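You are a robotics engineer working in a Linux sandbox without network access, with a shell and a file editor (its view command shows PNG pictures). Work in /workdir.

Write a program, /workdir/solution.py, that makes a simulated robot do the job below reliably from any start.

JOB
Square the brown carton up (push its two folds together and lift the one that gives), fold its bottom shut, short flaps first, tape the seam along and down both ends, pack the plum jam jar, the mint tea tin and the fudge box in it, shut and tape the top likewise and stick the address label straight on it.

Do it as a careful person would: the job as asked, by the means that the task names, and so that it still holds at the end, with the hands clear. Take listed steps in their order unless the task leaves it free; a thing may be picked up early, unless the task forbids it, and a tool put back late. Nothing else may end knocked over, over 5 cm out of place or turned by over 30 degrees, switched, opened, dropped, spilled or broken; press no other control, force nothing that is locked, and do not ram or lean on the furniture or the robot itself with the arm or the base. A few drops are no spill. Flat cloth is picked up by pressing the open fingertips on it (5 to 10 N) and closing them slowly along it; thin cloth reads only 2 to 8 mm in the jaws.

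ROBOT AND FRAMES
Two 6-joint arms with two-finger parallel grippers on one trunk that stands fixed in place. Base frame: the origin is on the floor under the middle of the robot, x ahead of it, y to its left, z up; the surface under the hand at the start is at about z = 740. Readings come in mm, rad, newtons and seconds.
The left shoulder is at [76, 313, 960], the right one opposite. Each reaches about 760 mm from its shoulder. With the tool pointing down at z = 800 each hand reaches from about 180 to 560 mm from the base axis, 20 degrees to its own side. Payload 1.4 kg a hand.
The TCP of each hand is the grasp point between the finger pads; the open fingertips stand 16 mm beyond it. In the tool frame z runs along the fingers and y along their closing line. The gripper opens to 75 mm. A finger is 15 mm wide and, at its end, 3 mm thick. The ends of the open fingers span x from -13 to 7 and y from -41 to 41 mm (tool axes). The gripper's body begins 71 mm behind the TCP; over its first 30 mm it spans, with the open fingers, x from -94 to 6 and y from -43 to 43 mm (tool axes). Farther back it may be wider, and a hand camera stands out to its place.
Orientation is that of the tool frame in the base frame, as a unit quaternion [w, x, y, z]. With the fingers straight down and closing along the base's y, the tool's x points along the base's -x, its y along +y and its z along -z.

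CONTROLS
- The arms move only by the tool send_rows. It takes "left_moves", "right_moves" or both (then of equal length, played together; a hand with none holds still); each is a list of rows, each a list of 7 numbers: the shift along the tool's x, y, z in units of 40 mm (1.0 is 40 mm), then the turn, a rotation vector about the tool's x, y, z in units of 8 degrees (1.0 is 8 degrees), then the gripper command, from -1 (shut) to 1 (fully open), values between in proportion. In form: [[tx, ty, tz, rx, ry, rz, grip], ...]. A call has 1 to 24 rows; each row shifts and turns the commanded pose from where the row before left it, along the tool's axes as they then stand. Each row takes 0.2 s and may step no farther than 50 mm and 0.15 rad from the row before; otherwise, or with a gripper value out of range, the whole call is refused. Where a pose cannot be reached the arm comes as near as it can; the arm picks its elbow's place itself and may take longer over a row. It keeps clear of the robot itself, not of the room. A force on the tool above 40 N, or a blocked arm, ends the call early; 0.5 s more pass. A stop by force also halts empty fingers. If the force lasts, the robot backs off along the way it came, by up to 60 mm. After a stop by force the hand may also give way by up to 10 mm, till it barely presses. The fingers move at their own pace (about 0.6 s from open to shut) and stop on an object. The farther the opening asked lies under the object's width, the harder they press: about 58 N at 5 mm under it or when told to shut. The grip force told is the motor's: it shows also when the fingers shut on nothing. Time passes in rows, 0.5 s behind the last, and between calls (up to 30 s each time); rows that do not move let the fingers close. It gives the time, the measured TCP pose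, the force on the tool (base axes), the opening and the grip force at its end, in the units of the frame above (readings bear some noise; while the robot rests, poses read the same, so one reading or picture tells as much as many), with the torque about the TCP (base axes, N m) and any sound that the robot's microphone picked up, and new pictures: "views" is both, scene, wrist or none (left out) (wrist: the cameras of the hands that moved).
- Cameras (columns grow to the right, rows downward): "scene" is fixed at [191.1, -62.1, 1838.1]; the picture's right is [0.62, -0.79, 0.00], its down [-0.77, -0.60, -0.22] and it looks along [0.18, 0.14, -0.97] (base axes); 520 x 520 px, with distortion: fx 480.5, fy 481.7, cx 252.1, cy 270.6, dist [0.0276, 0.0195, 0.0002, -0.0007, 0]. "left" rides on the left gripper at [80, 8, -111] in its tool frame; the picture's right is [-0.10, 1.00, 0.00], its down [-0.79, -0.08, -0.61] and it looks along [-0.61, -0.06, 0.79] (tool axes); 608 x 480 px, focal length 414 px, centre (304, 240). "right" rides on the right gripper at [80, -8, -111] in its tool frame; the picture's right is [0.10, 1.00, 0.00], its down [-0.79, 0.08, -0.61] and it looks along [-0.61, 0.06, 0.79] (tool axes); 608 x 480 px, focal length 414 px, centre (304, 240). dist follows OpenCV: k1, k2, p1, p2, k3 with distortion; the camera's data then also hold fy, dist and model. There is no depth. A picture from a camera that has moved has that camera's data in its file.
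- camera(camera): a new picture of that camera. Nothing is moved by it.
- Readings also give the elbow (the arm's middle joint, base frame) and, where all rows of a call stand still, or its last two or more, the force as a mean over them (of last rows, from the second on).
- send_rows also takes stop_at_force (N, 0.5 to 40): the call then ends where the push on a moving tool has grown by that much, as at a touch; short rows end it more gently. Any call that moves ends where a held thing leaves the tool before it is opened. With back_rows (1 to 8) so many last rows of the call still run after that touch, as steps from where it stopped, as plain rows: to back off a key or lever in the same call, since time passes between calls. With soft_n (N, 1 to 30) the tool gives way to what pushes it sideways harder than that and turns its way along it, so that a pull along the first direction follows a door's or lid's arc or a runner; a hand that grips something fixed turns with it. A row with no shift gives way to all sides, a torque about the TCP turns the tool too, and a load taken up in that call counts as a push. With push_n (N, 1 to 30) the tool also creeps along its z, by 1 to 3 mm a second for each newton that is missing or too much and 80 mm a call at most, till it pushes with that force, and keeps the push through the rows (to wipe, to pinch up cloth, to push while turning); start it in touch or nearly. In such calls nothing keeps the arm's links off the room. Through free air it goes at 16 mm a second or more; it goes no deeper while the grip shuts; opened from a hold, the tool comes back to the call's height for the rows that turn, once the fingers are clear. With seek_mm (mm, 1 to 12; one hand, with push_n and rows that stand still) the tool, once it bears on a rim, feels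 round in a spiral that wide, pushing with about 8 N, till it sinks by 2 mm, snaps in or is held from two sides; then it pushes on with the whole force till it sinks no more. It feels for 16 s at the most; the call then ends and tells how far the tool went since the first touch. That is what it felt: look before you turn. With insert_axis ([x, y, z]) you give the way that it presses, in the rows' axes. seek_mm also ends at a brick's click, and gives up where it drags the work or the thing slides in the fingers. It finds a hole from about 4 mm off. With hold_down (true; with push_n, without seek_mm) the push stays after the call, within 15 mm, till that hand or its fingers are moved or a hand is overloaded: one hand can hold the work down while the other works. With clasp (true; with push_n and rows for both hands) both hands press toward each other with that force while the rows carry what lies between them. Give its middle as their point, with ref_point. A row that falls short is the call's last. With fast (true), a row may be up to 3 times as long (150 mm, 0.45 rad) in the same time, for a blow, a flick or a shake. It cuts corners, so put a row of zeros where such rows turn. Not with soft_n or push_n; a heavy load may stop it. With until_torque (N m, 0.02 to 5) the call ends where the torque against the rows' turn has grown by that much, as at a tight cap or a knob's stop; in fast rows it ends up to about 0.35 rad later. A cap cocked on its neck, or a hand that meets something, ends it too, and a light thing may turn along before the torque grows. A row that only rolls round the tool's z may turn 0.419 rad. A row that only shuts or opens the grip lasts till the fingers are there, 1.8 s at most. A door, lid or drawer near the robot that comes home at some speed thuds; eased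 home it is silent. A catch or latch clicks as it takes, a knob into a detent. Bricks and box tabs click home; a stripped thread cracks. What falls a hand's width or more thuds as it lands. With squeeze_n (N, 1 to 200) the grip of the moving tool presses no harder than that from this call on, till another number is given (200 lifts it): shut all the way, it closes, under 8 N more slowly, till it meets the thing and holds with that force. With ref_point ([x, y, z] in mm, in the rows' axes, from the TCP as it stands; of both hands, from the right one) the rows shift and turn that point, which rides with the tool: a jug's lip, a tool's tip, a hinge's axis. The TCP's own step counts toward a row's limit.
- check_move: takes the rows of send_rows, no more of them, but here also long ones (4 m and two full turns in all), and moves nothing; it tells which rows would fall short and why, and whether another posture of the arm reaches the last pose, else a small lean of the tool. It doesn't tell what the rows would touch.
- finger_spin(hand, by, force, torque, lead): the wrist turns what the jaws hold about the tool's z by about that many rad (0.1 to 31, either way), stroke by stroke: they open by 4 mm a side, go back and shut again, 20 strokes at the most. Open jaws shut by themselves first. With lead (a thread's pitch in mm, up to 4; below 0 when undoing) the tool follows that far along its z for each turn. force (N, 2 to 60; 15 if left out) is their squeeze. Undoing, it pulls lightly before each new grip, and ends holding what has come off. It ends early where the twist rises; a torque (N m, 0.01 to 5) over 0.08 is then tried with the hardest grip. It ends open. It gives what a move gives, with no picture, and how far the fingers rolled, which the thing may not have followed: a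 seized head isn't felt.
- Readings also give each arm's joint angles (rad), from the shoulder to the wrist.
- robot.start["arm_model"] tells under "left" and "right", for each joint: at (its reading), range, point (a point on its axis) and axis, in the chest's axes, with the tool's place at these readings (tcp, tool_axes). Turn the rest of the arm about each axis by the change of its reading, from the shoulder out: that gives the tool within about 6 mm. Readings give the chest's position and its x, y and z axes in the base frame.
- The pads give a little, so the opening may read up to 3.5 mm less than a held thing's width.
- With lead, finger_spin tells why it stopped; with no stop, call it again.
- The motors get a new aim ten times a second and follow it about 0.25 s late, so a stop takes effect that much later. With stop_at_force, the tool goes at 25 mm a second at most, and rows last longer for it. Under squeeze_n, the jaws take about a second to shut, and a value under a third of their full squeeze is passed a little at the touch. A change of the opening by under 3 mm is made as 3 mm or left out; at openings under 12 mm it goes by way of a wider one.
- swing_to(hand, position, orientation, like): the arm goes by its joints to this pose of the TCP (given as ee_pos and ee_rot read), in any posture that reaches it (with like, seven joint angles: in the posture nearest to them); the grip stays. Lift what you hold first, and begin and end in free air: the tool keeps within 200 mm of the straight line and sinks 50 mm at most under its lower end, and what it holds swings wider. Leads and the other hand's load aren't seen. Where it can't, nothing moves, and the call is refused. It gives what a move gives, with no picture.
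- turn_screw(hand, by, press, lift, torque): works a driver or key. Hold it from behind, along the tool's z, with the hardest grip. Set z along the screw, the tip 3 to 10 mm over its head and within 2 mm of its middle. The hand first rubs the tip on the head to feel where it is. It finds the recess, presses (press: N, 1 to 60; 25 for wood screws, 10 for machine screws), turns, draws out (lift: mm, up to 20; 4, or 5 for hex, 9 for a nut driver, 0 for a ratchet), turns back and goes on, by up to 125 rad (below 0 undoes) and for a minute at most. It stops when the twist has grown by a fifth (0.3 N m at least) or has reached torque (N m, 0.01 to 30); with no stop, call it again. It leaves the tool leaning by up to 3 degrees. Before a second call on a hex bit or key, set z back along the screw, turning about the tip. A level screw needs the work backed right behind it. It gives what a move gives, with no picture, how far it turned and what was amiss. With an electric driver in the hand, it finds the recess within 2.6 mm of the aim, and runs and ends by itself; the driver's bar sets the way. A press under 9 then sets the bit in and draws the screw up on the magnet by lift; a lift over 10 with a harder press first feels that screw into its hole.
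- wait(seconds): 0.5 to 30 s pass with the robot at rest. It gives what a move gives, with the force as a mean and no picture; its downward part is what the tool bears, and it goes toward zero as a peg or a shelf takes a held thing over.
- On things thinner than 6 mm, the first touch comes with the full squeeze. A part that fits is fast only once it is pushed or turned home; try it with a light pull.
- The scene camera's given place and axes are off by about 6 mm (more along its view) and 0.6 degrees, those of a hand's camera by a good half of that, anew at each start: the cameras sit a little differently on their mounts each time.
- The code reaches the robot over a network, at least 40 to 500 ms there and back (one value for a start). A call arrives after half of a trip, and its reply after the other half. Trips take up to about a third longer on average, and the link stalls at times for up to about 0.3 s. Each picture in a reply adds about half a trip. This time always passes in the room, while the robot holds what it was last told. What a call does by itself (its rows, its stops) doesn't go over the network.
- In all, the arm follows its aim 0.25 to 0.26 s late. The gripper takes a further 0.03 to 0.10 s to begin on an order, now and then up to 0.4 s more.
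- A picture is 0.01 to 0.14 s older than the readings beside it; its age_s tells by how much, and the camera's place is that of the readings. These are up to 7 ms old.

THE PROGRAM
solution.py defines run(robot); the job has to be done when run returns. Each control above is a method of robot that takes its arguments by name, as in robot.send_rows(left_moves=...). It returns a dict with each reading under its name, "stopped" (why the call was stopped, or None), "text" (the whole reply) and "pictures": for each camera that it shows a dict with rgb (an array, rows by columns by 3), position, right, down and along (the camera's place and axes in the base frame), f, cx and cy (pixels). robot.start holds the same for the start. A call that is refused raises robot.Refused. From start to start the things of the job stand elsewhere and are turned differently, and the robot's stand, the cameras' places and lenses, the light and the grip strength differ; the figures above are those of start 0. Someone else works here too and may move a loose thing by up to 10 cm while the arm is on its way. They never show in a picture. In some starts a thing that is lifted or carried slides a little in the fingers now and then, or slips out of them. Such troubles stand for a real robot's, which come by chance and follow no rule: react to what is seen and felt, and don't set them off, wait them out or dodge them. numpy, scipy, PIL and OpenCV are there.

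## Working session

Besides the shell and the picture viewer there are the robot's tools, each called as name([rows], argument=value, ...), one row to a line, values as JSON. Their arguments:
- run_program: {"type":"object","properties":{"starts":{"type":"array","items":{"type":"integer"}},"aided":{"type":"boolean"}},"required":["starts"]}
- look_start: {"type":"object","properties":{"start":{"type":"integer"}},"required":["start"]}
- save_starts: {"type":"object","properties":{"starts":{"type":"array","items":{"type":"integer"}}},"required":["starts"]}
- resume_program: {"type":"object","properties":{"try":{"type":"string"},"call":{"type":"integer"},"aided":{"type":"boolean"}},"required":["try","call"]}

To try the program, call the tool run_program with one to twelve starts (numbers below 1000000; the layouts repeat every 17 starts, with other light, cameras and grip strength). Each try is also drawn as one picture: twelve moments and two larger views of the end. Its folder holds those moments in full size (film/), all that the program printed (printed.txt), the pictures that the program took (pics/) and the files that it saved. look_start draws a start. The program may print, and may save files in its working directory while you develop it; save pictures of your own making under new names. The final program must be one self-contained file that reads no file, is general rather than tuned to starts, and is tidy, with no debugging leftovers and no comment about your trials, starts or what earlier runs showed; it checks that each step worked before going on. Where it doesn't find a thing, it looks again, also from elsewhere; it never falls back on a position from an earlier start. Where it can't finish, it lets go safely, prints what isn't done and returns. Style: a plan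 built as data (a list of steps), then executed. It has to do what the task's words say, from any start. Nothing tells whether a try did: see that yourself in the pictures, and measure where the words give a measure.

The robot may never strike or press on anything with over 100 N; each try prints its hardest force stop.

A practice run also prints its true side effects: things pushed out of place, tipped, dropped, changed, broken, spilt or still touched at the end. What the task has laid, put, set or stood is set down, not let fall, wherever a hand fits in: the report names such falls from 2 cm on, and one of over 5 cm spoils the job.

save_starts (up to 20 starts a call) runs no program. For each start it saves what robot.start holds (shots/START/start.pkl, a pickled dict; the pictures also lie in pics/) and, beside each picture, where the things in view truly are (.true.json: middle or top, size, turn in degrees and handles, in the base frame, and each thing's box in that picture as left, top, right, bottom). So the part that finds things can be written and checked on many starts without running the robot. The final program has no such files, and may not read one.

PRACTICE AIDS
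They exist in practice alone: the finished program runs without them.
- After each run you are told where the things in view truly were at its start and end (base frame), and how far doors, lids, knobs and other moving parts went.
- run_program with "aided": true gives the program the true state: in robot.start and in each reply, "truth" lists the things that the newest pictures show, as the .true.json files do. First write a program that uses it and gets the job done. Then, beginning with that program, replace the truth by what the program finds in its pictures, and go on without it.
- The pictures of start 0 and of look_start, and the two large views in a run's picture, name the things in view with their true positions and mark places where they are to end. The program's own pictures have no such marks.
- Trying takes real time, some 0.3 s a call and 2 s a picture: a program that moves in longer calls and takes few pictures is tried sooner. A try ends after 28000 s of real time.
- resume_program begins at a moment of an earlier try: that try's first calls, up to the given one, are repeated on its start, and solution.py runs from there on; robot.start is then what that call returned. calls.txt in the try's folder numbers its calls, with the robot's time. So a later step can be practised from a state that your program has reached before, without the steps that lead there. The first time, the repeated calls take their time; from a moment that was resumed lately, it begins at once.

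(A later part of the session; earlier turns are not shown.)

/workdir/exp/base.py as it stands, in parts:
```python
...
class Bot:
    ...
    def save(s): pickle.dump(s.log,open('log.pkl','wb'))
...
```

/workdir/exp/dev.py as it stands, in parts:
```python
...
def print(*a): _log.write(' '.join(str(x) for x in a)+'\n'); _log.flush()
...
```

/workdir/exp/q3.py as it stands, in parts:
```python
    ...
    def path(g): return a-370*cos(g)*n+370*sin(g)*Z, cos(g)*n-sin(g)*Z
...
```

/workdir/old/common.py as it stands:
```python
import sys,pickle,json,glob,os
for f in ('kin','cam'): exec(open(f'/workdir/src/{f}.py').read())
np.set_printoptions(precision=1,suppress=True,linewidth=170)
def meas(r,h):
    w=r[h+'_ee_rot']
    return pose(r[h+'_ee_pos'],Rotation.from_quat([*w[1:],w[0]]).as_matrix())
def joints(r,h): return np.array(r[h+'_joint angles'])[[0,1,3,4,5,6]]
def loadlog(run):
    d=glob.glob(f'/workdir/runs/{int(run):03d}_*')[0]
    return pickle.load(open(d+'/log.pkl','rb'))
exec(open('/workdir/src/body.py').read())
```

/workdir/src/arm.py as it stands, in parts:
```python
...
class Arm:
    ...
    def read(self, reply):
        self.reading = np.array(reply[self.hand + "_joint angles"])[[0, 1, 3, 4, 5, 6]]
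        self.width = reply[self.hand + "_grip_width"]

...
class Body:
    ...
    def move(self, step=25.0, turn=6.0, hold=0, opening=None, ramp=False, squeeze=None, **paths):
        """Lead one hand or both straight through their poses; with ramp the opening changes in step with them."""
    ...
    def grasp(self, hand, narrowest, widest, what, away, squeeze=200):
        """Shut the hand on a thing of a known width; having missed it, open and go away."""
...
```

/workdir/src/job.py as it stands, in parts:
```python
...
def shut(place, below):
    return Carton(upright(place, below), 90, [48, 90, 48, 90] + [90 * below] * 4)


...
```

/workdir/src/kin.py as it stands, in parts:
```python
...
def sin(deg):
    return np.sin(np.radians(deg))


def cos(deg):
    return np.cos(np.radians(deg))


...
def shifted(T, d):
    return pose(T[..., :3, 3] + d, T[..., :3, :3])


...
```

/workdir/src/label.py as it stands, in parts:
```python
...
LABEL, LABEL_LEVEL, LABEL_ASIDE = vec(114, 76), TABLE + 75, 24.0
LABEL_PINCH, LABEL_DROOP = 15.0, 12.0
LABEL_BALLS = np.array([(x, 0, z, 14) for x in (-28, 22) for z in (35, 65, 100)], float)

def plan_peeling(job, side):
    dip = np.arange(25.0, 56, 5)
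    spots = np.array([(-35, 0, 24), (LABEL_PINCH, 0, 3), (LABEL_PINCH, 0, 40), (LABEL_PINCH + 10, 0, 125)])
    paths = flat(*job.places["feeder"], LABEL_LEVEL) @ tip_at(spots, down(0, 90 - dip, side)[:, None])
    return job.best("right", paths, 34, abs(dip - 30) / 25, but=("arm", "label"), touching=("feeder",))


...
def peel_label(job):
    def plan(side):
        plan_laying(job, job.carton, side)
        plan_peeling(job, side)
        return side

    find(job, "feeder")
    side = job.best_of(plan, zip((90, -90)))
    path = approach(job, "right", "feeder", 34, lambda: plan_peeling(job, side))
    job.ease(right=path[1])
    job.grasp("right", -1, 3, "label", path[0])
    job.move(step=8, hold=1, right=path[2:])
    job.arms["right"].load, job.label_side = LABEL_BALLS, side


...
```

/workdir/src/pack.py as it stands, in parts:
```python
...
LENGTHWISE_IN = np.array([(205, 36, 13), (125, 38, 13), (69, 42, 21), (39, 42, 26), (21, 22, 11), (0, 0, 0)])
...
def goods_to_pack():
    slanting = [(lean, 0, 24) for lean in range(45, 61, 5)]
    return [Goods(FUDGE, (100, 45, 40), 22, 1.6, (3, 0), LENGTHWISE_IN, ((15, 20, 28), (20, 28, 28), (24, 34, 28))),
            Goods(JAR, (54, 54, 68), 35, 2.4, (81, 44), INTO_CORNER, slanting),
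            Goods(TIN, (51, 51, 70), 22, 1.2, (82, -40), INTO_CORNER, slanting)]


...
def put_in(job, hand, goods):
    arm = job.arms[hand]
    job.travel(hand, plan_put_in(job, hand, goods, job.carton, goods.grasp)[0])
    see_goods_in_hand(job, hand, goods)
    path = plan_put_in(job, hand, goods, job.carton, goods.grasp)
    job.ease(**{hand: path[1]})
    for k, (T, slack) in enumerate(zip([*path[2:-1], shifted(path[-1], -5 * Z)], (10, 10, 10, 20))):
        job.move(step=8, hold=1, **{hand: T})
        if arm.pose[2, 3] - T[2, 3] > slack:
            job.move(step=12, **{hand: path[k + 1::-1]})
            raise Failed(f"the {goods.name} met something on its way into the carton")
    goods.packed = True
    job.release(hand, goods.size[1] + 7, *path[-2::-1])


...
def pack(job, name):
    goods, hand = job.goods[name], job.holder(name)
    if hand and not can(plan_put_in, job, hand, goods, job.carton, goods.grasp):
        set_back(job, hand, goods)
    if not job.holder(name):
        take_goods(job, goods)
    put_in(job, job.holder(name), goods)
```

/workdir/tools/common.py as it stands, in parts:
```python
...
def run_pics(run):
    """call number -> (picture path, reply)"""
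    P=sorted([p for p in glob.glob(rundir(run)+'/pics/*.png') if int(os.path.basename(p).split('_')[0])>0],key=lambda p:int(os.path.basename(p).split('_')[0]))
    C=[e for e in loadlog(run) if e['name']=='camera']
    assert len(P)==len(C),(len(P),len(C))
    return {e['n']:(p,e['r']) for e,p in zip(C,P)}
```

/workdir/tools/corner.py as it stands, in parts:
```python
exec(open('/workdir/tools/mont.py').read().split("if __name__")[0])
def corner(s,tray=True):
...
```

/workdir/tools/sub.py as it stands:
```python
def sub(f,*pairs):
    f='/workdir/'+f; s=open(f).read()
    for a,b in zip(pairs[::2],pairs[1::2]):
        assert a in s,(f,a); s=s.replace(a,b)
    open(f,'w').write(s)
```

```bash
cd /workdir && for s in 190 191 193 194 199 203; do echo $s $(sed -n '/^-- 18/,/^-- 19/p' runs/100_start$s/out.txt | grep "held\|fudge box \[" | tr -s ' '); done; n=$(grep -n "put_in" runs/100_start199/trace.txt | sed -n 3p | cut -d: -f1); sed -n "$n,+9p" runs/100_start199/trace.txt
```

```text
190 held [-0.8 0.9 1.1] err [-2.1 -0.8 -1.6] tilt 12 12 w 43.4 fudge box [ 13.8 -0.7 -27. ] tilt 0
191 held [-2.6 1.4 6.1] err [ 1.7 -0.5 -1.7] tilt 13 13 w 43.3 fudge box [ 15.5 4.7 -27. ] tilt 0
193 held [-0.5 1.3 3.5] err [-1.2 -1.1 -1.3] tilt 13 12 w 43.4 fudge box [ 13.5 2. -27. ] tilt 0
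194 held [-0.1 2.5 4.8] err [-2. 0.3 -5. ] tilt 14 14 w 43.2 fudge box [ 14.1 0.7 -27. ] tilt 0
199 held [0.5 2.3 4.9] err [ 0.2 -0.6 -2. ] tilt 16 15 w 43.2 fudge box [ 11.5 -0.6 -27. ] tilt 0
203 held [-2.5 2.3 3.3] err [ 3. -2.7 -3.5] tilt 13 11 w 43.4 fudge box [ 17.2 -2. -28. ] tilt 3
405 put_in:2054 t949 l [521.3 48.4 885.7] F[ 0.2 -0. 0. ] w43
406 put_in:2056 t952 l [524.8 50.5 832. ] F[-0.8 -0.1 1. ] w43
407 put_in:2056 t953 l [521.9 51.6 805.2] F[-0.6 -0.1 0.7] w43
408 put_in:2056 t955 l [506.6 55. 779.7] F[-0.7 0. 0.8] w43
409 put_in:2056 t957 l [495.5 56.7 758. ] F[-0.6 -0.2 -2.1] w43
410 release:658 t958 l [496.2 56.3 758. ] F[-0.6 -0.2 -2.1] w43
411 release:659 t959 l [490.8 58.4 750.8] F[-0.5 -0.1 -0.2] w52
412 release:660 t962 l [518.8 47.2 960.5] F[-0.9 0.5 1.3] w52
413 swing:676 t963 l [519.1 49. 961.3] F[-0.8 0.3 1.2] w52
414 travel:707 t966 l [ 304.5 342.7 1078.2] F[ 0.9 -0.6 -0.7] w0
```

```bash
cd /workdir && cat > /tmp/e.py <<'E'
exec(open('tools/sub.py').read().split("if __name__")[0])
sub('src/pack.py','22, 1.6, (3, 0), LENGTHWISE_IN','22, 1.6, (0, 0), LENGTHWISE_IN',
'''    for k, (T, slack) in enumerate(zip([*path[2:-1], shifted(path[-1], -5 * Z)], (10, 10, 10, 20))):''',
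'''    home = shifted(path[-1], 0.22 * (path[-1] - path[-2])[:3, 3])
    for k, (T, slack) in enumerate(zip([*path[2:-1], home], (10, 10, 10, 20))):''')
E
python3 /tmp/e.py; cat src/find.py src/see.py src/survey.py; cat tools/corner.py
```

```text
# ---------------------------------------------------------------- finding things on the table

# Colours are told against the table's: log(red / green), log(blue / green), log(green).
GREEN, BROWN, PINK, ORANGE = (0, 0, 0), (0.41, -0.15, -0.1), (0.42, 0.02, -0.3), (0.54, -0.5, -0.2)
YELLOW, GOLD, MINT, BLUE = (0.32, -0.58, 0.1), (0.4, -0.62, -0.15), (-0.18, -0.07, -0.45), (-0.17, 0.49, -0.4)
WHITE, SLATE, PLUM, CREAM = (0.18, 0.15, 0.35), (0.15, 0.18, -0.75), (0.8, 0.14, -1.25), (0.21, 0.1, 0.4)
COLOUR_SPREAD = np.float32([0.08, 0.1, 0.33])
CELL = 4.0


def tints(rgb):
    light = np.log(cv2.GaussianBlur(rgb, (3, 3), 0).astype(np.float32) + 4)
    return np.dstack([light[..., 0] - light[..., 1], light[..., 2] - light[..., 1], light[..., 1]])


def table_tint(views):
    """The greenest of the common colours in one camera's pictures, whatever its cast."""
    pixels = np.vstack([tints(v.rgb)[::4, ::4][v.mask[::4, ::4] > 0] for v in views])
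    pixels = pixels[pixels[:, 2] > np.percentile(pixels[:, 2], 90) - 1]
    tint = np.median(pixels[np.argsort(pixels @ (1, 0.4, 0))[:len(pixels) // 8]], 0)
    for _ in range(6):
        tint = np.median(pixels[norm((pixels - tint) / COLOUR_SPREAD) < 1.2], 0)
    return tint


def likeness(view, colour):
    """How like the colour each pixel is; strong colours differ most from one camera to the next."""
    off = (tints(view.rgb) - view.tint - np.float32(colour)) / np.maximum(COLOUR_SPREAD, 0.27 * np.abs(np.float32(colour)) * np.float32([0.7, 1, 1]))
    return np.exp(-0.5 * np.sum(off * off, -1))


def colour_share(views, colour, points):
    """How well the colour fits at a grid of points, trusting steep looks most."""
    total, weights = 0, 0.03
    for view in views:
        rays = unit(points - view.T[:3, 3])
        weight = view.sample(points, view.mask.astype(np.float32)) * rays[..., 2] ** 2 * (rays @ view.T[:3, 2] > 0.5)
        total, weights = total + weight * view.sample(points, likeness(view, colour)), weights + weight
    return np.float32(total / weights)


class Kind:
    """How a thing looks: level patches of colour with their weights; and in its frame, which lies as rest says, its edges and bulk."""

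    def __init__(self, yaws, patches, edges, solids=(), shape=Box, rest=np.eye(4)):
        self.yaws, self.patches, self.edges = yaws, patches, np.vstack(edges)
        self.solids, self.shape, self.rest = solids, shape, rest

    def shapes(self, F):
        return [self.shape(F @ T, size) for T, size in self.solids]

    def outline(self, eyes):
        drums = [(size[0] / 2, T[2, 3] - size[2] / 2, T[2, 3] + size[2] / 2) for T, size in self.solids if self.shape is Cylinder]
        return np.vstack([self.edges, *(sides(*drum, eyes) for drum in drums)])

    def fallen(self, patches):
        """The same round thing on its side, its lid ahead."""
        rest = pose((-self.edges[..., 2].max() / 2, 0, self.edges[..., 0].max()), ry(90))
        return Kind(range(-180, 180, 10), patches, [self.edges], self.solids, self.shape, rest)

    def search(self, views, centre, reach):
        """The place within reach of the centre where the colours fit best, and how well."""
        size = int(max(norm(polygon[:, :2]).max() for _, polygon, _ in self.patches) / CELL) + 2
        axis = CELL * np.arange(-size - int(reach / CELL), size + int(reach / CELL) + 1)
        ground = np.stack(np.broadcast_arrays(centre[0] + axis[:, None], centre[1] + axis, TABLE), -1)
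        layers = {(colour, polygon[0, 2]) for colour, polygon, _ in self.patches}
        shares = {(colour, z): colour_share(views, colour, ground + z * Z) for colour, z in layers}
        found = []
        for yaw in self.yaws:
            score = 0
            for colour, polygon, weight in self.patches:
                corners = (polygon @ rz(yaw).T)[:, 1::-1] / CELL + size
                kernel = cv2.fillPoly(np.zeros((2 * size + 1,) * 2, np.float32), [(corners * 16).astype(np.int32)], 1, shift=4)
                score = score + cv2.filter2D(shares[colour, polygon[0, 2]], -1, weight * kernel / kernel.sum())[size:-size, size:-size]
            i, j = np.unravel_index(score.argmax(), score.shape)
            found.append((vec(*ground[i + size, j + size, :2], yaw), score[i, j]))
        return max(found, key=lambda option: option[1])

    def refine(self, views, place, level=TABLE, spread=7.0):
        """The place near the given one where the edges fit best, and how well."""
        def frames(x):
            return flat(*x.T) @ self.rest

        start = vec(*place, level)
        edges = self.outline(apply(inv(frames(start)), [v.T[:3, 3] for v in views[-2:]]))
        turn = 0.6 * spread if len(self.yaws) > 1 else 1e-3
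        x, score = fit_outline(views, lambda x: carried(frames(x), edges), start, (spread, spread, turn, 1.5),
                               lambda x: self.shapes(frames(x)), rounds=10, tries=120)
        return x[:3], score


def blot(colour, polygon, rim=1.5):
    """A patch of a colour that does not go on round it."""
    middle = polygon.mean(0)
    return [(colour, polygon, 1 + 1 / (rim**2 - 1)), (colour, middle + rim * (polygon - middle), -1 - 1 / (rim**2 - 1))]


def cuboid(a, b, low, high, centre=(0, 0, 0)):
    foot, top = rectangle(a, b, low) + centre, rectangle(a, b, high) + centre
    return np.vstack([loop(foot), loop(top), np.stack([foot, top], 1)])


def round_kind(colour, rims, drums):
    """A thing with a lid of that colour, from its rims (radius, height), the top one first, and its drums (radius, low, high)."""
    return Kind((0,), blot(colour, circle(*rims[0]) + 3 * Z, 1.7), [loop(circle(*rim)) for rim in rims],
                [(pose((low + high) / 2 * Z), (2 * radius, 2 * radius, high - low)) for radius, low, high in drums], Cylinder)


TABLE_OUTLINE = np.array([(-400, 210, 0), (-170, 610, 0), (425, 610, 0), (425, -610, 0), (-400, -610, 0)], float)
LEAFLET_FACE = pose(132 * Z, ry(27))
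HANDLE, HUB, TAPE_ROLL = rectangle(128, 23, 42) + 5 * X, circle(37.6, 54) + ROLL, circle(54.5, 54, 26) + ROLL
LABEL_OUTLINE = rectangle(*LABEL, 75) + LABEL[0] / 2 * X
FLAT_CARTON = rectangle(2 * FLAP_END, LONG + SHORT + 2 * BOARD, 10) - SHORT / 2 * Y
KINDS = {
    "table": Kind(range(-60, 31, 3), [(GREEN, TABLE_OUTLINE, 5), (GREEN, TABLE_OUTLINE * vec(1.2, 1.15, 1), -4)], [loop(TABLE_OUTLINE)[[0, 1, 4]]]),
    "leaflet": Kind(range(-90, 90), [], [loop(apply(LEAFLET_FACE @ turned(ry(90)), rectangle(297, 420)))],
                    [(LEAFLET_FACE @ pose(42 * X), (80, 420, 297))]),
    "tray": Kind(range(-90, 90, 6), blot(PINK, rectangle(200, 170, 8), 1.3), [loop(rectangle(198, 168, 12))],
                 [(pose(6 * Z), (200, 170, 12))]),
    "feeder": Kind(range(-75, 46, 5), blot(WHITE, LABEL_OUTLINE, 1.35) + [(SLATE, rectangle(120, 120, 75) + 84 * X, 1)],
                   [loop(LABEL_OUTLINE)], [(pose((83, 0, 37)), (118, 120, 74))]),
    "gun": Kind(range(-90, 135, 5), [(BLUE, HANDLE, 0.6), (BLUE, HUB, 0.6), (BLUE, TAPE_ROLL, -0.3), (ORANGE, TAPE_ROLL, 0.4)],
                [loop(HANDLE), loop(HUB), loop(TAPE_ROLL), loop(circle(12, 54, 10) + ROLLER)]),
    "carton": Kind(range(-75, 46, 3), blot(BROWN, FLAT_CARTON, 1.25), [loop(FLAT_CARTON)]),
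    FUDGE: Kind(range(-90, 90, 6), blot(YELLOW, rectangle(100, 45, 43)), [cuboid(100, 45, 0, 40)], [(pose(20 * Z), (100, 45, 40))]),
    JAR: round_kind(GOLD, ((24.5, 68), (24.5, 57), (27, 1)), ((27, 0, 50), (24.5, 56, 68))),
    TIN: round_kind(MINT, ((25.5, 70), (25.5, 57), (25.5, 53), (25.5, 0)), ((25.5, 0, 70),)),
}
JAR_BODY = rectangle(54, 46, 42) - 6 * X
FALLEN = {JAR: KINDS[JAR].fallen([(PLUM, JAR_BODY, 2), (CREAM, JAR_BODY, 0.6), (GOLD, rectangle(12, 42, 42) + 28 * X, 0.4)]),
          TIN: KINDS[TIN].fallen(blot(MINT, rectangle(70, 46, 42)))}


def leaflet_place(points, views):
    """The leaflet's stand is the one slanting plane on which many of the pictures' shared points lie."""
    points = points[(points[:, 2] > TABLE + 85) & (points[:, 2] < TABLE + 270) & (norm(points[:, :2]) < 1100)]
    yaws = np.arange(-80.0, 41)
    local = np.einsum("nj,kji->kni", points - (TABLE + LEAFLET_FACE[2, 3]) * Z, rz(yaws) @ LEAFLET_FACE[:3, :3])
    counts = np.array([np.histogram(depths, np.arange(200, 1100, 6))[0] for depths in local[..., 0]])
    if counts.max() < 15:
        raise Failed("the leaflet is not in sight")
    k, n = np.unravel_index(counts.argmax(), counts.shape)
    depth = 203 + 6 * n
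    across = np.percentile(local[k, abs(local[k, :, 0] - depth) < 7, 1], (2, 98)).mean()
    return KINDS["leaflet"].refine(views, vec(*(rz(yaws[k]) @ vec(depth / cos(27), across, 0))[:2], yaws[k]), spread=12)[0]

# ---------------------------------------------------------------- looking for things

SURE = {"tray": 0.17, "feeder": 0.6, "gun": 0.38, "carton": 0.48, FUDGE: 0.27, JAR: 0.33, TIN: 0.3}  # least fit of the colours
CLEAR = 0.21  # least fit of the edges
MOVED = 140.0
TABLE_SPOTS = [(-230, -400), (-280, 40), (-100, 330), (-120, -250), (-300, -300), (-80, -500), (-50, 100), (80, 400), (-230, 270)]


def locate(job, name, views, centre, reach):
    """Note the thing's place if the pictures show it; a round one that was dropped may lie on its side."""
    options = []
    for kind, turn in [(KINDS[name], 0)] + [(FALLEN[name], turn) for turn in (0, 180) if name in job.dropped and name in FALLEN]:
        place, fit = kind.search(views, centre, reach)
        if fit > SURE[name]:
            place, score = kind.refine([v for v in views if v.hand], place + (0, 0, turn), job.level(name, place))
            options += [(score, kind, place)] * bool(score > CLEAR or name == "carton")
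    if options:
        _, job.kinds[name], place = max(options, key=lambda option: option[0])
        job.put(name, place)
    return bool(options)


def look_for(job, name):
    """Go over the table with the hands' cameras till the thing shows."""
    views = [job.look("scene")]
    for spot in apply(job.frame("table"), np.c_[TABLE_SPOTS, np.zeros(len(TABLE_SPOTS))]):
        hand = HANDS[int(spot[1] < 0)]
        with contextlib.suppress(Failed):
            job.park(OTHER[hand])
            views.append(job.look_at(hand, spot, 370, dip=65))
            if locate(job, name, views, job.places["table"], 620):
                return
    raise Failed(f"the {name} is not to be found")


def find(job, name):
    """Look afresh at a thing, from two sides."""
    hand = HANDS[int(job.places[name][1] < 0)]
    job.park(OTHER[hand])
    low, high = KINDS[name].edges.min((0, 1)), KINDS[name].edges.max((0, 1))
    target = apply(job.frame(name), (low + high) / 2)
    yaw, size = bearing(target - arm_base(hand)), norm(high - low)
    views = [job.look_at(hand, target - size / 8 * rz(yaw + turn) @ X, 270 + size / 3, yaw + turn, 62) for turn in (-30, 30)]
    if not locate(job, name, views + [job.look("scene")], job.places[name], MOVED):
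        look_for(job, name)


def approach(job, hand, name, opening, plan):
    """Go to the start of the planned way to a thing; gives the way once the thing is seen to be where it leads."""
    path = plan()
    for _ in range(3):
        job.travel(hand, path[0], opening)
        before = job.frame(name)
        if not see_near(job, hand, name):
            find(job, name)
        elif gap(before, job.frame(name))[0] < 8:
            return job.frame(name) @ inv(before) @ path
        path = plan()
    raise Failed(f"the {name} does not stay in its place")


def see_near(job, hand, name):
    place, score = job.kinds[name].refine([job.look(hand)], job.places[name], job.level(name, job.places[name]), 3)
    if score > 0.25:
        job.put(name, place)
    return score > 0.25


def scene_error(job, view):
    """How the scene's camera truly sits, from the things that the hands' cameras have placed."""
    edges = np.vstack([apply(job.frame(name), KINDS[name].edges) for name in job.places])

    def error(x):
        return pose(view.T[:3, 3] + x[..., :3], from_rotvec(x[..., 3:])) @ pose(-view.T[:3, 3])

    covers = job.shapes(("table", "label", "gun"))
    return error(fit_outline([view], lambda x: carried(inv(error(x)), edges), np.zeros(6), vec(5, 5, 7, 0.6, 0.6, 0.6), lambda x: covers, 20)[0])


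def find_things(job):
    hands = [v for v in job.views if v.hand]
    job.put("table", KINDS["table"].refine(hands, KINDS["table"].search(job.views, (550, -150), 400)[0])[0])
    job.put("leaflet", leaflet_place(job.points, hands))
    names = ("tray", "feeder", "gun", "carton", FUDGE, JAR, TIN)
    for name in [n for n in names if not locate(job, n, job.views, job.places["table"], 620)]:
        look_for(job, name)
    del job.things["unexplored"]
    job.scene_error = scene_error(job, job.views.pop())
    job.seen = lying(job.places["carton"], 2)
    job.expect(job.seen)
    see_carton(job)

# ---------------------------------------------------------------- first look round

UNEXPLORED = [standing(flat(500, 0), (2000, 2000, 85)), standing(flat(800, 0), (420, 900, 275)),
              standing(flat(420, -630, -45), (230, 520, 275))]
SURVEY = [  # hand, target, distance, yaw, dip, roll
    ("left", (510, 370, 770), 380, 10, 55, 0),
    ("left", (520, 330, 770), 380, 40, 50, -60),
    ("left", (690, 100, 820), 430, -15, 25, 45),
    ("left", (700, 0, 850), 400, -45, 25, -50),
    ("left", (700, 0, 830), 480, -10, 40, 0),
    ("left", (430, 50, 745), 430, -40, 55, 0),
    ("left", (450, 50, 745), 400, -80, 50, 30),
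    ("left", (520, -150, 780), 450, -35, 35, -60),
    ("left", (700, -50, 850), 480, -30, 10, 70),
    ("left", (540, 330, 770), 360, -20, 50, 50),
    ("right", (420, -480, 760), 400, -25, 55, 0),
    ("right", (480, -330, 780), 370, -30, 50, 50),
    ("right", (500, -290, 790), 350, 20, 55, -50),
    ("right", (690, -100, 820), 430, 15, 25, -45),
    ("right", (700, 0, 850), 400, 45, 25, 50),
    ("right", (700, 0, 830), 480, 10, 40, 0),
    ("right", (430, 0, 745), 430, 40, 55, 0),
    ("right", (450, 0, 745), 400, 80, 50, -30),
    ("right", (700, 50, 850), 480, 30, 10, -70),
    ("right", (470, -400, 770), 380, 0, 45, 0),
]


def survey(job):
    job.things["unexplored"] = UNEXPLORED
    for hand in HANDS:
        job.swing(hand, job.arms[hand].q)
    job.views = [job.look_at(hand, vec(*target), *how) for hand, target, *how in SURVEY]
    for hand in HANDS:
        job.travel(hand, fk(hand, PARKED))
    job.views += [job.look(hand) for hand in HANDS]
    job.points = calibrate(job.views, job.arms)
    job.views.append(job.look("scene"))
    for camera in (*HANDS, "scene"):
        views = [v for v in job.views if (v.hand or "scene") == camera]
        job.tints[camera] = table_tint(views)
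        for view in views:
            view.tint = job.tints[camera]
exec(open('/workdir/tools/mont.py').read().split("if __name__")[0])
def corner(s,tray=True):
    run={11:'96_130',13:'96_132'}[s]; job=offline(run,'1')
    t={x['name']:x for e in loadlog(run) for x in e['r'].get('truth',[])}; tp=true_places(t); tp['carton']=true_base(t)
    job.things.pop('unexplored',None); job.put('table',{11:vec(350,-490,-46),13:vec(312,-466,-48)}[s])
    e=t['carton leaflet']; job.put('leaflet',vec(*e['centre'][:2],e['yaw']+90)); job.put('tray',tp['tray'])
    for n,p in tp.items(): job.put(n,p)
    job.expect(lying(tp['carton'],2)); job.seen=job.carton
    if not tray:
        for n in ('tray',JAR,TIN,FUDGE): del job.things[n]
    return job
def fits(job,c,spare=5):
    return can(job.need_room,c.shapes(),spare)
def show(name,R,xs,ys):
    print(name,' y:',*ys)
    for x in xs:
        row=[]
        for y in ys:
            o=[(w,yaw) for (a,b,yaw),w in R.items() if (a,b)==(x,y)]; g=[yaw for w,yaw in o if w>-99]
            row.append('-' if not o else 'x' if not g else '%d..%d(%.0f)'%(min(g),max(g),max(o)[0]))
        if set(row)!={'-'}: print(' ',x,*row,flush=True)
```

```bash
cd /workdir && ls shots/11 shots/11/pics shots/13/pics; python3 - <<'E'
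from PIL import Image
import glob
ims=[Image.open(glob.glob(f'shots/{s}/pics/*scene*.png')[0]).convert('RGB').resize((780,780)) for s in (11,13)]
o=Image.new('RGB',(1560,780)); [o.paste(i,(780*k,0)) for k,i in enumerate(ims)]; o.save('/tmp/o.png')
E
```

```text
shots/11:
pics
start.pkl

shots/11/pics:
000_left.json
000_left.png
000_left.true.json
000_right.json
000_right.png
000_right.true.json
000_scene.json
000_scene.png
000_scene.true.json

shots/13/pics:
000_left.json
000_left.png
000_left.true.json
000_right.json
000_right.png
000_right.true.json
000_scene.json
000_scene.png
000_scene.true.json
```

View /tmp/o.png

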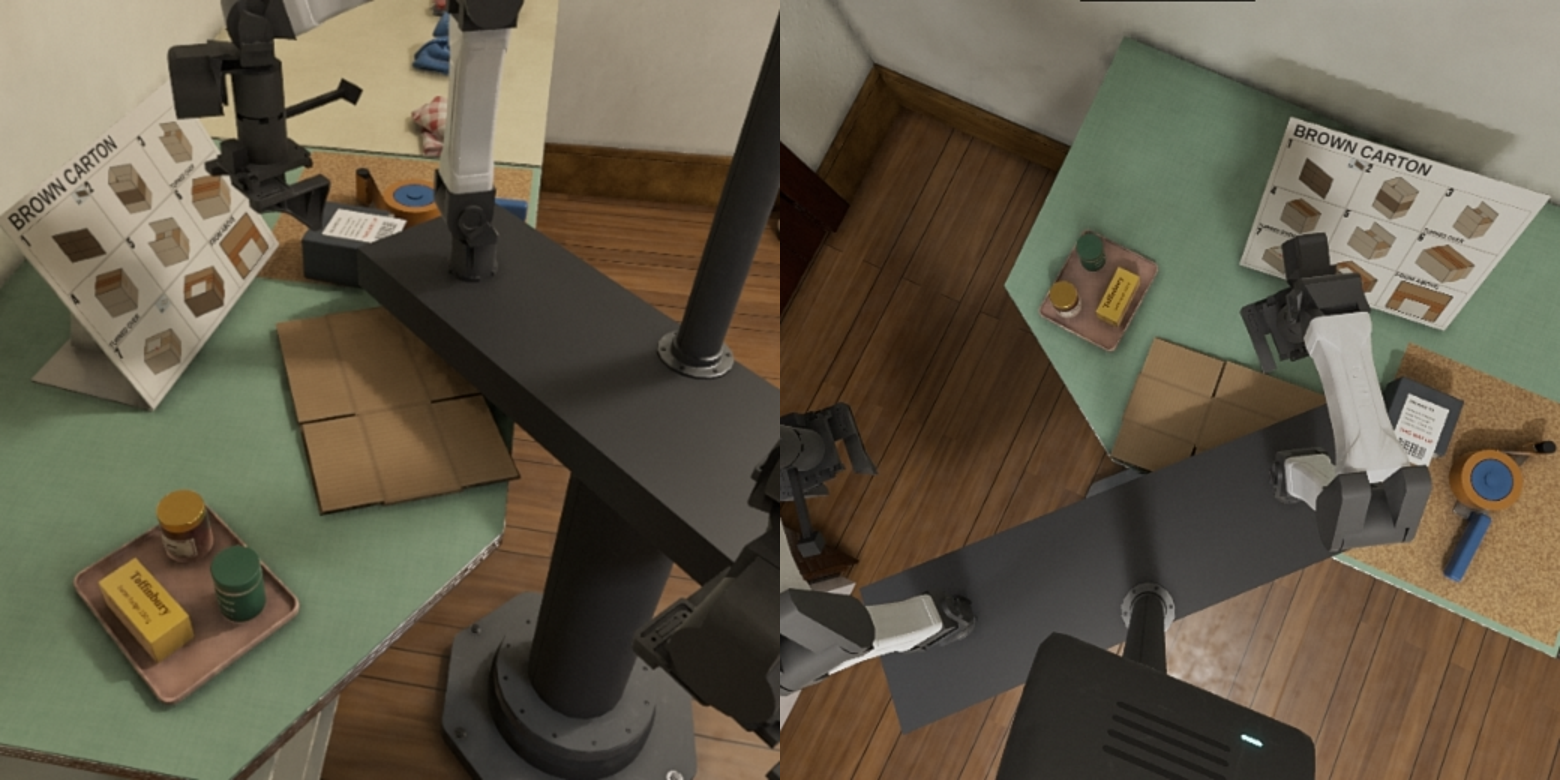

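```bash
cd /workdir && cat tools/par; (time tools/par tools/sim.py '[0,1,2,3,4,5,6,7,8,9,10,12,14,15,16]') > /tmp/sim1.txt 2>&1 &
```

```text
#!/bin/bash
# tools/par script.py 'list'  : runs the script on two halves of the list (S)
export OMP_NUM_THREADS=1; cd /workdir; A=$(mktemp); B=$(mktemp)
python3 $1 "list($2)[::2]" > $A 2>&1 & python3 $1 "list($2)[1::2]" > $B 2>&1; wait; cat $A $B; rm $A $B
```

```bash
cd /workdir && sleep 420; cat /tmp/sim1.txt; cat src/watch.py | sed -n 1,160p
```

```text
# ---------------------------------------------------------------- watching the carton

PANEL_CORNERS = np.array([[(-a, 0, low), (-a, 0, high), (a, 0, high), (a, 0, low)] for a, low, high in
                          [*zip(WALL_LENGTH / 2 + 2, -HALF_DEPTH, HALF_DEPTH), *((a / 2 - BOARD, 0, FLAP) for a in np.tile(WALL_LENGTH, 2))]])
FLAP_ANGLES = np.arange(-30.0, 106, 3)


def brownness(view):
    """For each pixel, from -1 to 1, whether it shows board, which is redder in the shade."""
    red, blue, light = np.moveaxis(tints(view.rgb) - view.tint, -1, 0)
    shade = np.clip(-0.7 - light, 0, 1)
    off = np.hypot((red - 0.37 - 0.1 * shade) / (0.07 + 0.1 * shade), (blue + 0.15 + 0.3 * shade) / (0.09 + 0.3 * shade))
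    return np.float32(np.maximum(np.tanh(2 * (1.5 - off)), likeness(view, ORANGE) * 2 - 1) * view.mask)


class CartonFit:
    """The carton in its pictures. It keeps to the side that it stands on; free are x, y, yaw, shear and the upper flaps."""

    def __init__(self, views, expected, start=None):
        self.views, self.expected, self.given = views, expected, start or expected
        self.lies, self.open = abs(self.given.T[2, 1]) > 0.5, bool(self.given.T[2, 2] > 0.9 and expected.flaps[:4].min() < 80)
        self.start = np.r_[self.given.base() if self.lies else (*self.given.T[:2, 3], 0), self.given.shear, self.given.flaps[:4]]
        self.browns = [cv2.resize(brownness(v), None, fx=0.25, fy=0.25, interpolation=cv2.INTER_AREA) for v in views]

    def parts(self, x):
        x = np.moveaxis(x, -1, 0)
        T = lying_pose(x[:3], x[3]) if self.lies else flat(*x[:3]) @ shifted(self.given.T, -self.given.T[:3, 3] * (1, 1, 0))
        return T, x[3], np.stack(np.broadcast_arrays(*x[4:], *self.given.flaps[4:]), -1)

    def carton(self, x):
        return Carton(*self.parts(x))

    def corners(self, x, depth=BOARD):
        T, shear, flaps = self.parts(x)
        frames = T[..., None, :, :] @ panel_frames(shear, flaps)
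        return (PANEL_CORNERS - depth * Y) @ np.swapaxes(frames[..., :3, :3], -1, -2) + frames[..., None, :3, 3]

    def outline(self, x):
        outer, inner = loop(self.corners(x)), loop(self.corners(x, 0))
        return np.concatenate([e.reshape(len(x), -1, 2, 3) for e in (outer[:, :4], outer[:, 4:, :3], inner[:, 4:, :3])], 1)

    def cover(self, x, layers=None):
        """How much brown the carton covers in the pictures, less what it covers of other colours, in dm2."""
        corners, score = self.corners(x, BOARD / 2), np.zeros(len(x))
        for view, brown in zip(self.views, layers or self.browns):
            scale = (4 * norm(self.given.T[:3, 3] - view.T[:3, 3]) / view.K[0, 0] / 100) ** 2
            for n, panels in enumerate(((view.project(corners) - 1.5) * 4).astype(np.int32)):
                filled = np.zeros_like(brown)
                for panel in panels:
                    cv2.fillConvexPoly(filled, panel, 1, shift=4)
                score[n] += scale * np.vdot(filled, brown)
        return score

    def roughly(self, reach):
        """The carton by its colour alone, and how brown it shows (up to 1)."""
        spread = vec(reach, reach, reach / 3, 30 if self.lies else 3, *[25 if self.open else 1] * 4)
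        rng, mean, cov = np.random.default_rng(2), self.start, np.diag(np.square(spread))
        for n in range(12):
            x = rng.multivariate_normal(mean, cov, 150 if n else 15 * reach)
            x[0], x[:, 3] = mean, np.maximum(x[:, 3], 2)
            x[:, :2] = np.clip(x[:, :2], self.start[:2] - 2 * reach, self.start[:2] + 2 * reach)
            best = x[np.argsort(0.02 * np.sum(((x - self.start) / spread) ** 2, 1) - self.cover(x))[:20]]
            mean, cov = best.mean(0), 0.7 * np.cov(best.T) + 0.3 * cov
        return self.carton(mean), self.cover(best[:1])[0] / (self.cover(best[:1], [abs(brown) for brown in self.browns])[0] + 0.1)

    def by_edges(self, x, spread):
        dead_flat = self.lies and x[3] < 6.5
        free = np.r_[1, 1, 1, not dead_flat, [self.open] * 4]
        x = np.where(free, x, np.r_[x[:3], 2, self.expected.flaps[:4]])
        return fit_outline(self.views, self.outline, x, spread * np.maximum(free, 1e-3), lambda x: self.carton(x).shapes(), 9, 150)

    def flap_angle(self, x, k):
        """The angle at which a flap's edges show best, where they are in sight and no other edge runs along them."""
        options = np.tile(x, (len(FLAP_ANGLES), 1))
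        options[:, 4 + k] = FLAP_ANGLES
        edges = loop(self.corners(options, BOARD / 2))
        points, tangents = along_segments(edges[:, 4 + k, :3], 7)
        others = along_segments(np.delete(edges[0], 4 + k, 0).reshape(1, -1, 2, 3), 3)[0][0]
        covers = self.carton(x).shapes(but=(4 + k,))
        score = 30 * self.cover(options) - np.minimum(abs(FLAP_ANGLES - self.expected.flaps[k]), 20) / 7
        for view in self.views:
            seen = in_sight(view, points.reshape(-1, 3), covers).reshape(points.shape[:2])
            taken = cdist(view.project(points[seen]), view.project(np.vstack([others[in_sight(view, others, covers)], 9e3 * Z]))).min(1) < 2.5
            strength = edge_strength(view, points, tangents, 1.3)[seen] - 0.12
            score += np.bincount(np.nonzero(seen)[0], np.where(taken, np.minimum(strength, 0.04), strength), len(score))
        return FLAP_ANGLES[score.argmax()]

    def refined(self, x):
        for spread in (vec(5, 5, 2.5, 3, *[5] * 4), vec(2.5, 2.5, 1, 2, *[3] * 4)):
            for k in (0, 2, 1, 3) * self.open:
                x[4 + k] = self.flap_angle(x, k)
            x, score = self.by_edges(x, spread)
        return self.carton(x), score

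    def closely(self):
        """The carton by its edges, and how well they show."""
        starts = [self.start.copy(), self.by_edges(self.start, vec(7, 7, 3, 3, *[8] * 4))[0]]
        return max(map(self.refined, starts), key=lambda option: option[1])


def see_carton(job):
    """Look at the carton from afar, then from above on both sides; it may not be as it was meant to be."""
    if job.seen is job.carton and job.seen_at == job.moves:
        return
    clear_hands(job)
    free = [hand for hand in HANDS if not job.arms[hand].holds]
    views = [job.look(camera) for camera in ("scene", *free)]
    guesses = [job.carton] + [job.seen] * bool(abs(job.seen.T[2] - job.carton.T[2])[:3].max() > 0.5)
    options = []
    for reach in (30, 70):
        if not any(share > 0.75 for _, share in options):
            options += [CartonFit(views, guess).roughly(reach) for guess in guesses]
    carton = max(options, key=lambda option: option[1])[0]
    job.expect(carton)
    middle = corners(carton).mean(0)
    for hand in free:
        with contextlib.suppress(Failed):
            views.append(job.look_at(hand, middle, 430, bearing(middle - arm_base(hand)) + 15 * SIDE[hand], 55))
    carton, score = CartonFit(views, guesses[0], carton).closely()
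    if score < 0.18:
        job.expect(guesses[0])
        raise Failed("the carton does not stand as it should")
    job.expect(carton)
    job.seen, job.seen_at, job.views = carton, job.moves, views


def tape_shows(job):
    """Whether the board is more orange on both sides of the seam, all along it, than farther out."""
    spots = apply(seam_of(job.carton), np.array([[(x, y, 0) for x in range(-90, 91, 10)] for y in (-7, 7, -52, 52)]))
    blues = np.array([view.sample(spots, np.where(view.mask, tints(view.rgb)[..., 1], np.nan), np.nan) for view in job.views
                      if unit(view.T[:3, 3] - spots[0, 9])[2] > 0.5])
    less_blue = blues[:, 2:] - blues[:, :2] > 0.09
    return less_blue.any(0).mean(1).min() > 0.8


def see_tape(job):
    see_carton(job)
    if job.carton.flaps[:4].min() > 80 and not tape_shows(job):
        job.strip_laid = False
        job.expect(folded(job.carton, {0: HALF_SHUT, 2: HALF_SHUT}))
        see_carton(job)


# ---------------------------------------------------------------- watching what is held

GUN_PLATE = np.array([(59, 43, -29), (163, 43, -29), (242, -27, -29), (236, -35, -29), (189, -26, -29), (59, -13, -29)], float)


def look_at_held(job, hand, point, yaws):
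    """The other hand's pictures of what a hand holds."""
    views = []
    for yaw in yaws:
        with contextlib.suppress(Failed):
            views.append(job.look_at(OTHER[hand], point, 290, yaw, 25))
    job.park(OTHER[hand])
    return views


def fit_held(job, views, frames, spread, edges, solid):
```

```bash
cd /workdir && cat > /tmp/e.py <<'E'
exec(open('tools/sub.py').read().split("if __name__")[0])
sub('src/label.py','''LABEL_PINCH, LABEL_DROOP = 15.0, 12.0
''','''LABEL_PINCH, LABEL_FREE, LABEL_DROOP = 15.0, 38.0, 12.0
''','''    dip = np.arange(25.0, 56, 5)
    spots = np.array([(-35, 0, 24), (LABEL_PINCH, 0, 3), (LABEL_PINCH, 0, 40), (LABEL_PINCH + 10, 0, 125)])
''','''    """One finger goes under the label's free end, which bends up between the pads as they shut."""
    dip = np.arange(25.0, 56, 5)
    bent = LABEL_FREE * X + (LABEL_FREE - LABEL_PINCH) * np.c_[-cos(dip), 0 * dip, sin(dip)]
    spots = np.stack(np.broadcast_arrays((-35, 0, 24), (LABEL_PINCH, 0, 3), bent, (LABEL_PINCH, 0, 45), (LABEL_PINCH + 10, 0, 125)), 1)
''','''    job.grasp("right", -1, 3, "label", path[0])
    job.move(step=8, hold=1, right=path[2:])
''','''    job.move(step=4, opening=13, ramp=True, right=path[2])
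    job.grasp("right", -1, 3, "label", path[0])
    job.move(step=8, hold=1, right=path[3:])
''')
E
python3 /tmp/e.py; cat tools/endpic.py; python3 - <<'E'
exec(open('/workdir/tools/common.py').read())
from PIL import Image
ims=[]
for run,n0 in (('100_203',646),('100_190',628),('100_194',677)):
    P=run_pics(run); ks=[k for k in sorted(P) if k>n0 and 'scene' not in P[k][0]]
    last=[k for k in ks][-2:]
    print(run,[(k,os.path.basename(P[k][0])) for k in last])
    ims+=[Image.open(P[k][0]).convert('RGB') for k in last]
o=Image.new('RGB',(608*3,960)); [o.paste(i,(608*(k//2),480*(k%2))) for k,i in enumerate(ims)]; o.save('/tmp/o.png')
E
```

```text
import sys,glob,cv2,numpy as np
T=[]
for r in sys.argv[1:]:
    n,s=r.split('_'); P=sorted(glob.glob(f'/workdir/runs/{int(n):03d}_start{s}/pics/*t.png'),key=lambda f:int(f.split('/')[-1].split('_')[0]))
    T.append(np.hstack([cv2.imread(f)[0:330,90:520] for f in P[-2:]]))
while len(T)%2: T.append(0*T[0])
cv2.imwrite('/tmp/o.png',np.vstack([np.hstack(T[i:i+2]) for i in range(0,len(T),2)]))
100_203 [(721, '762_left.png'), (723, '764_right.png')]
100_190 [(704, '745_left.png'), (706, '747_right.png')]
100_194 [(752, '793_left.png'), (754, '795_right.png')]
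```

View /tmp/o.png

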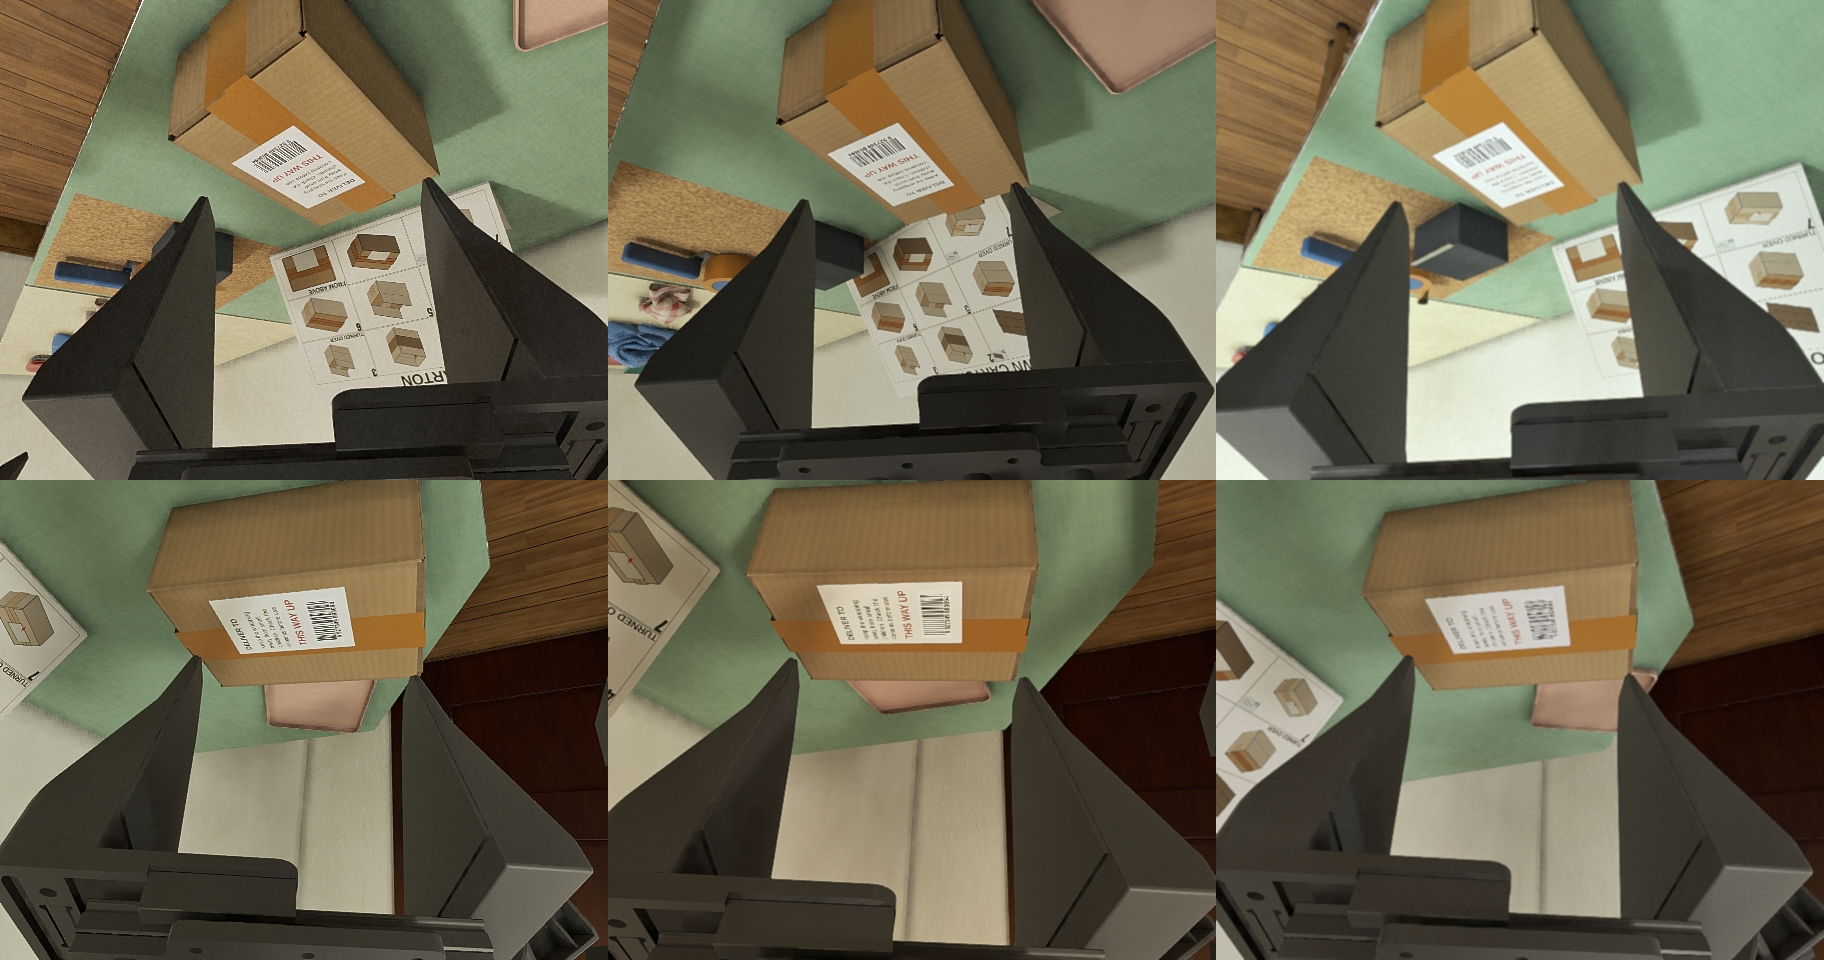

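```bash
cd /workdir && sleep 300; cat /tmp/sim1.txt
```

```text
     roller [ -3.7   5.4 -25.4] [120.8 -37.1 -72.2]
     roller [ -5.4  10.9 -32.2] [150.5 -29.3 -63.8]
L0/0 ok 92s 
     roller [ -6.8  10.  -28.3] [129.7 -31.5 -75.1]
     roller [-12.2  17.2 -34. ] [152.9 -22.3 -58.6]
L2/0 ok 78s 27:brace tr-1 m0.64
     roller [ -8.2  12.2 -28.7] [133.1 -29.  -79. ]
     roller [-12.1  17.3 -33.9] [143.7 -21.9 -59.9]
L4/0 ok 99s 27:brace tr-4 m0.67; 27:tape_seam tr2 m0.68
     roller [ -7.4   9.2 -27.9] [125.3 -32.6 -63.4]
     roller [-11.8  17.5 -34. ] [153.1 -23.8 -61.9]
L6/0 ok 92s 
     roller [ -7.8  11.4 -28.8] [129.8 -31.9 -74.7]
     roller [ -9.6  16.  -33.8] [150.7 -27.3 -59.1]
L8/0 ok 85s 27:brace tr0 m0.70; 27:brace tr-6 m0.68; 27:tape_seam tr0 m0.70
     roller [ -7.9  11.6 -28.7] [127.2 -33.6 -72.3]
     roller [ -8.8  14.6 -33.4] [151.1 -27.1 -60.3]
L10/0 ok 81s 27:brace tr-5 m0.71; 27:tape_seam tr2 m0.72
     roller [ -6.7  10.3 -28.4] [124.8 -34.  -69.5]
     roller [ -9.7  16.5 -34. ] [150.5 -27.2 -60.2]
L14/0 ok 110s 27:brace tr-2 m0.70
     roller [ -8.6  12.4 -29.2] [126.8 -32.7 -71.8]
     roller [ -9.5  15.4 -33.6] [151.1 -26.6 -62.2]
L16/0 ok 89s 27:brace tr2 m0.73
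     roller [ -5.5   9.1 -27.2] [124.  -34.9 -75.8]
     roller [ -6.5  11.1 -32.4] [147.1 -29.3 -55. ]
L1/0 ok 81s 27:brace tr1 m0.60
     roller [ -4.9   8.  -26.7] [126.6 -34.5 -79.2]
     roller [ -6.6  12.2 -32.6] [149.7 -28.4 -60.9]
L3/0 ok 55s 27:brace tr1 m0.70
     roller [ -3.2   5.3 -24.8] [120.2 -38.  -75.4]
     roller [ -8.1  13.9 -32.9] [151.  -27.2 -61.6]
L5/0 ok 78s 27:brace tr1 m0.73
     roller [ -9.3  12.5 -29.2] [129.9 -30.6 -71.6]
     roller [-10.5  15.9 -33.7] [155.4 -21.4 -65.2]
L7/0 ok 86s 
     roller [ -7.1  10.9 -28.1] [127.1 -33.6 -75.4]
     roller [ -9.7  14.8 -33.4] [152.1 -24.7 -59.4]
L9/0 ok 130s 4:!bend>move the left arm cannot reach; 27:brace tr0 m0.67
     roller [-15.5  17.2 -30.9] [134.4 -25.1 -68.3]
     roller [-13.3  16.8 -33.7] [154.8 -18.  -58.3]
L12/0 ok 92s 
     roller [ -8.   11.4 -28.6] [128.7 -31.7 -73.7]
     roller [ -2.8   9.2 -30.7] [134.9 -39.5 -53.7]
L15/0 ok 124s 27:brace tr-8 m0.71; 27:brace tr-8 m0.70; 27:tape_seam tr1 m0.71

real	12m5.220s
user	21m48.050s
sys	0m43.861s
```

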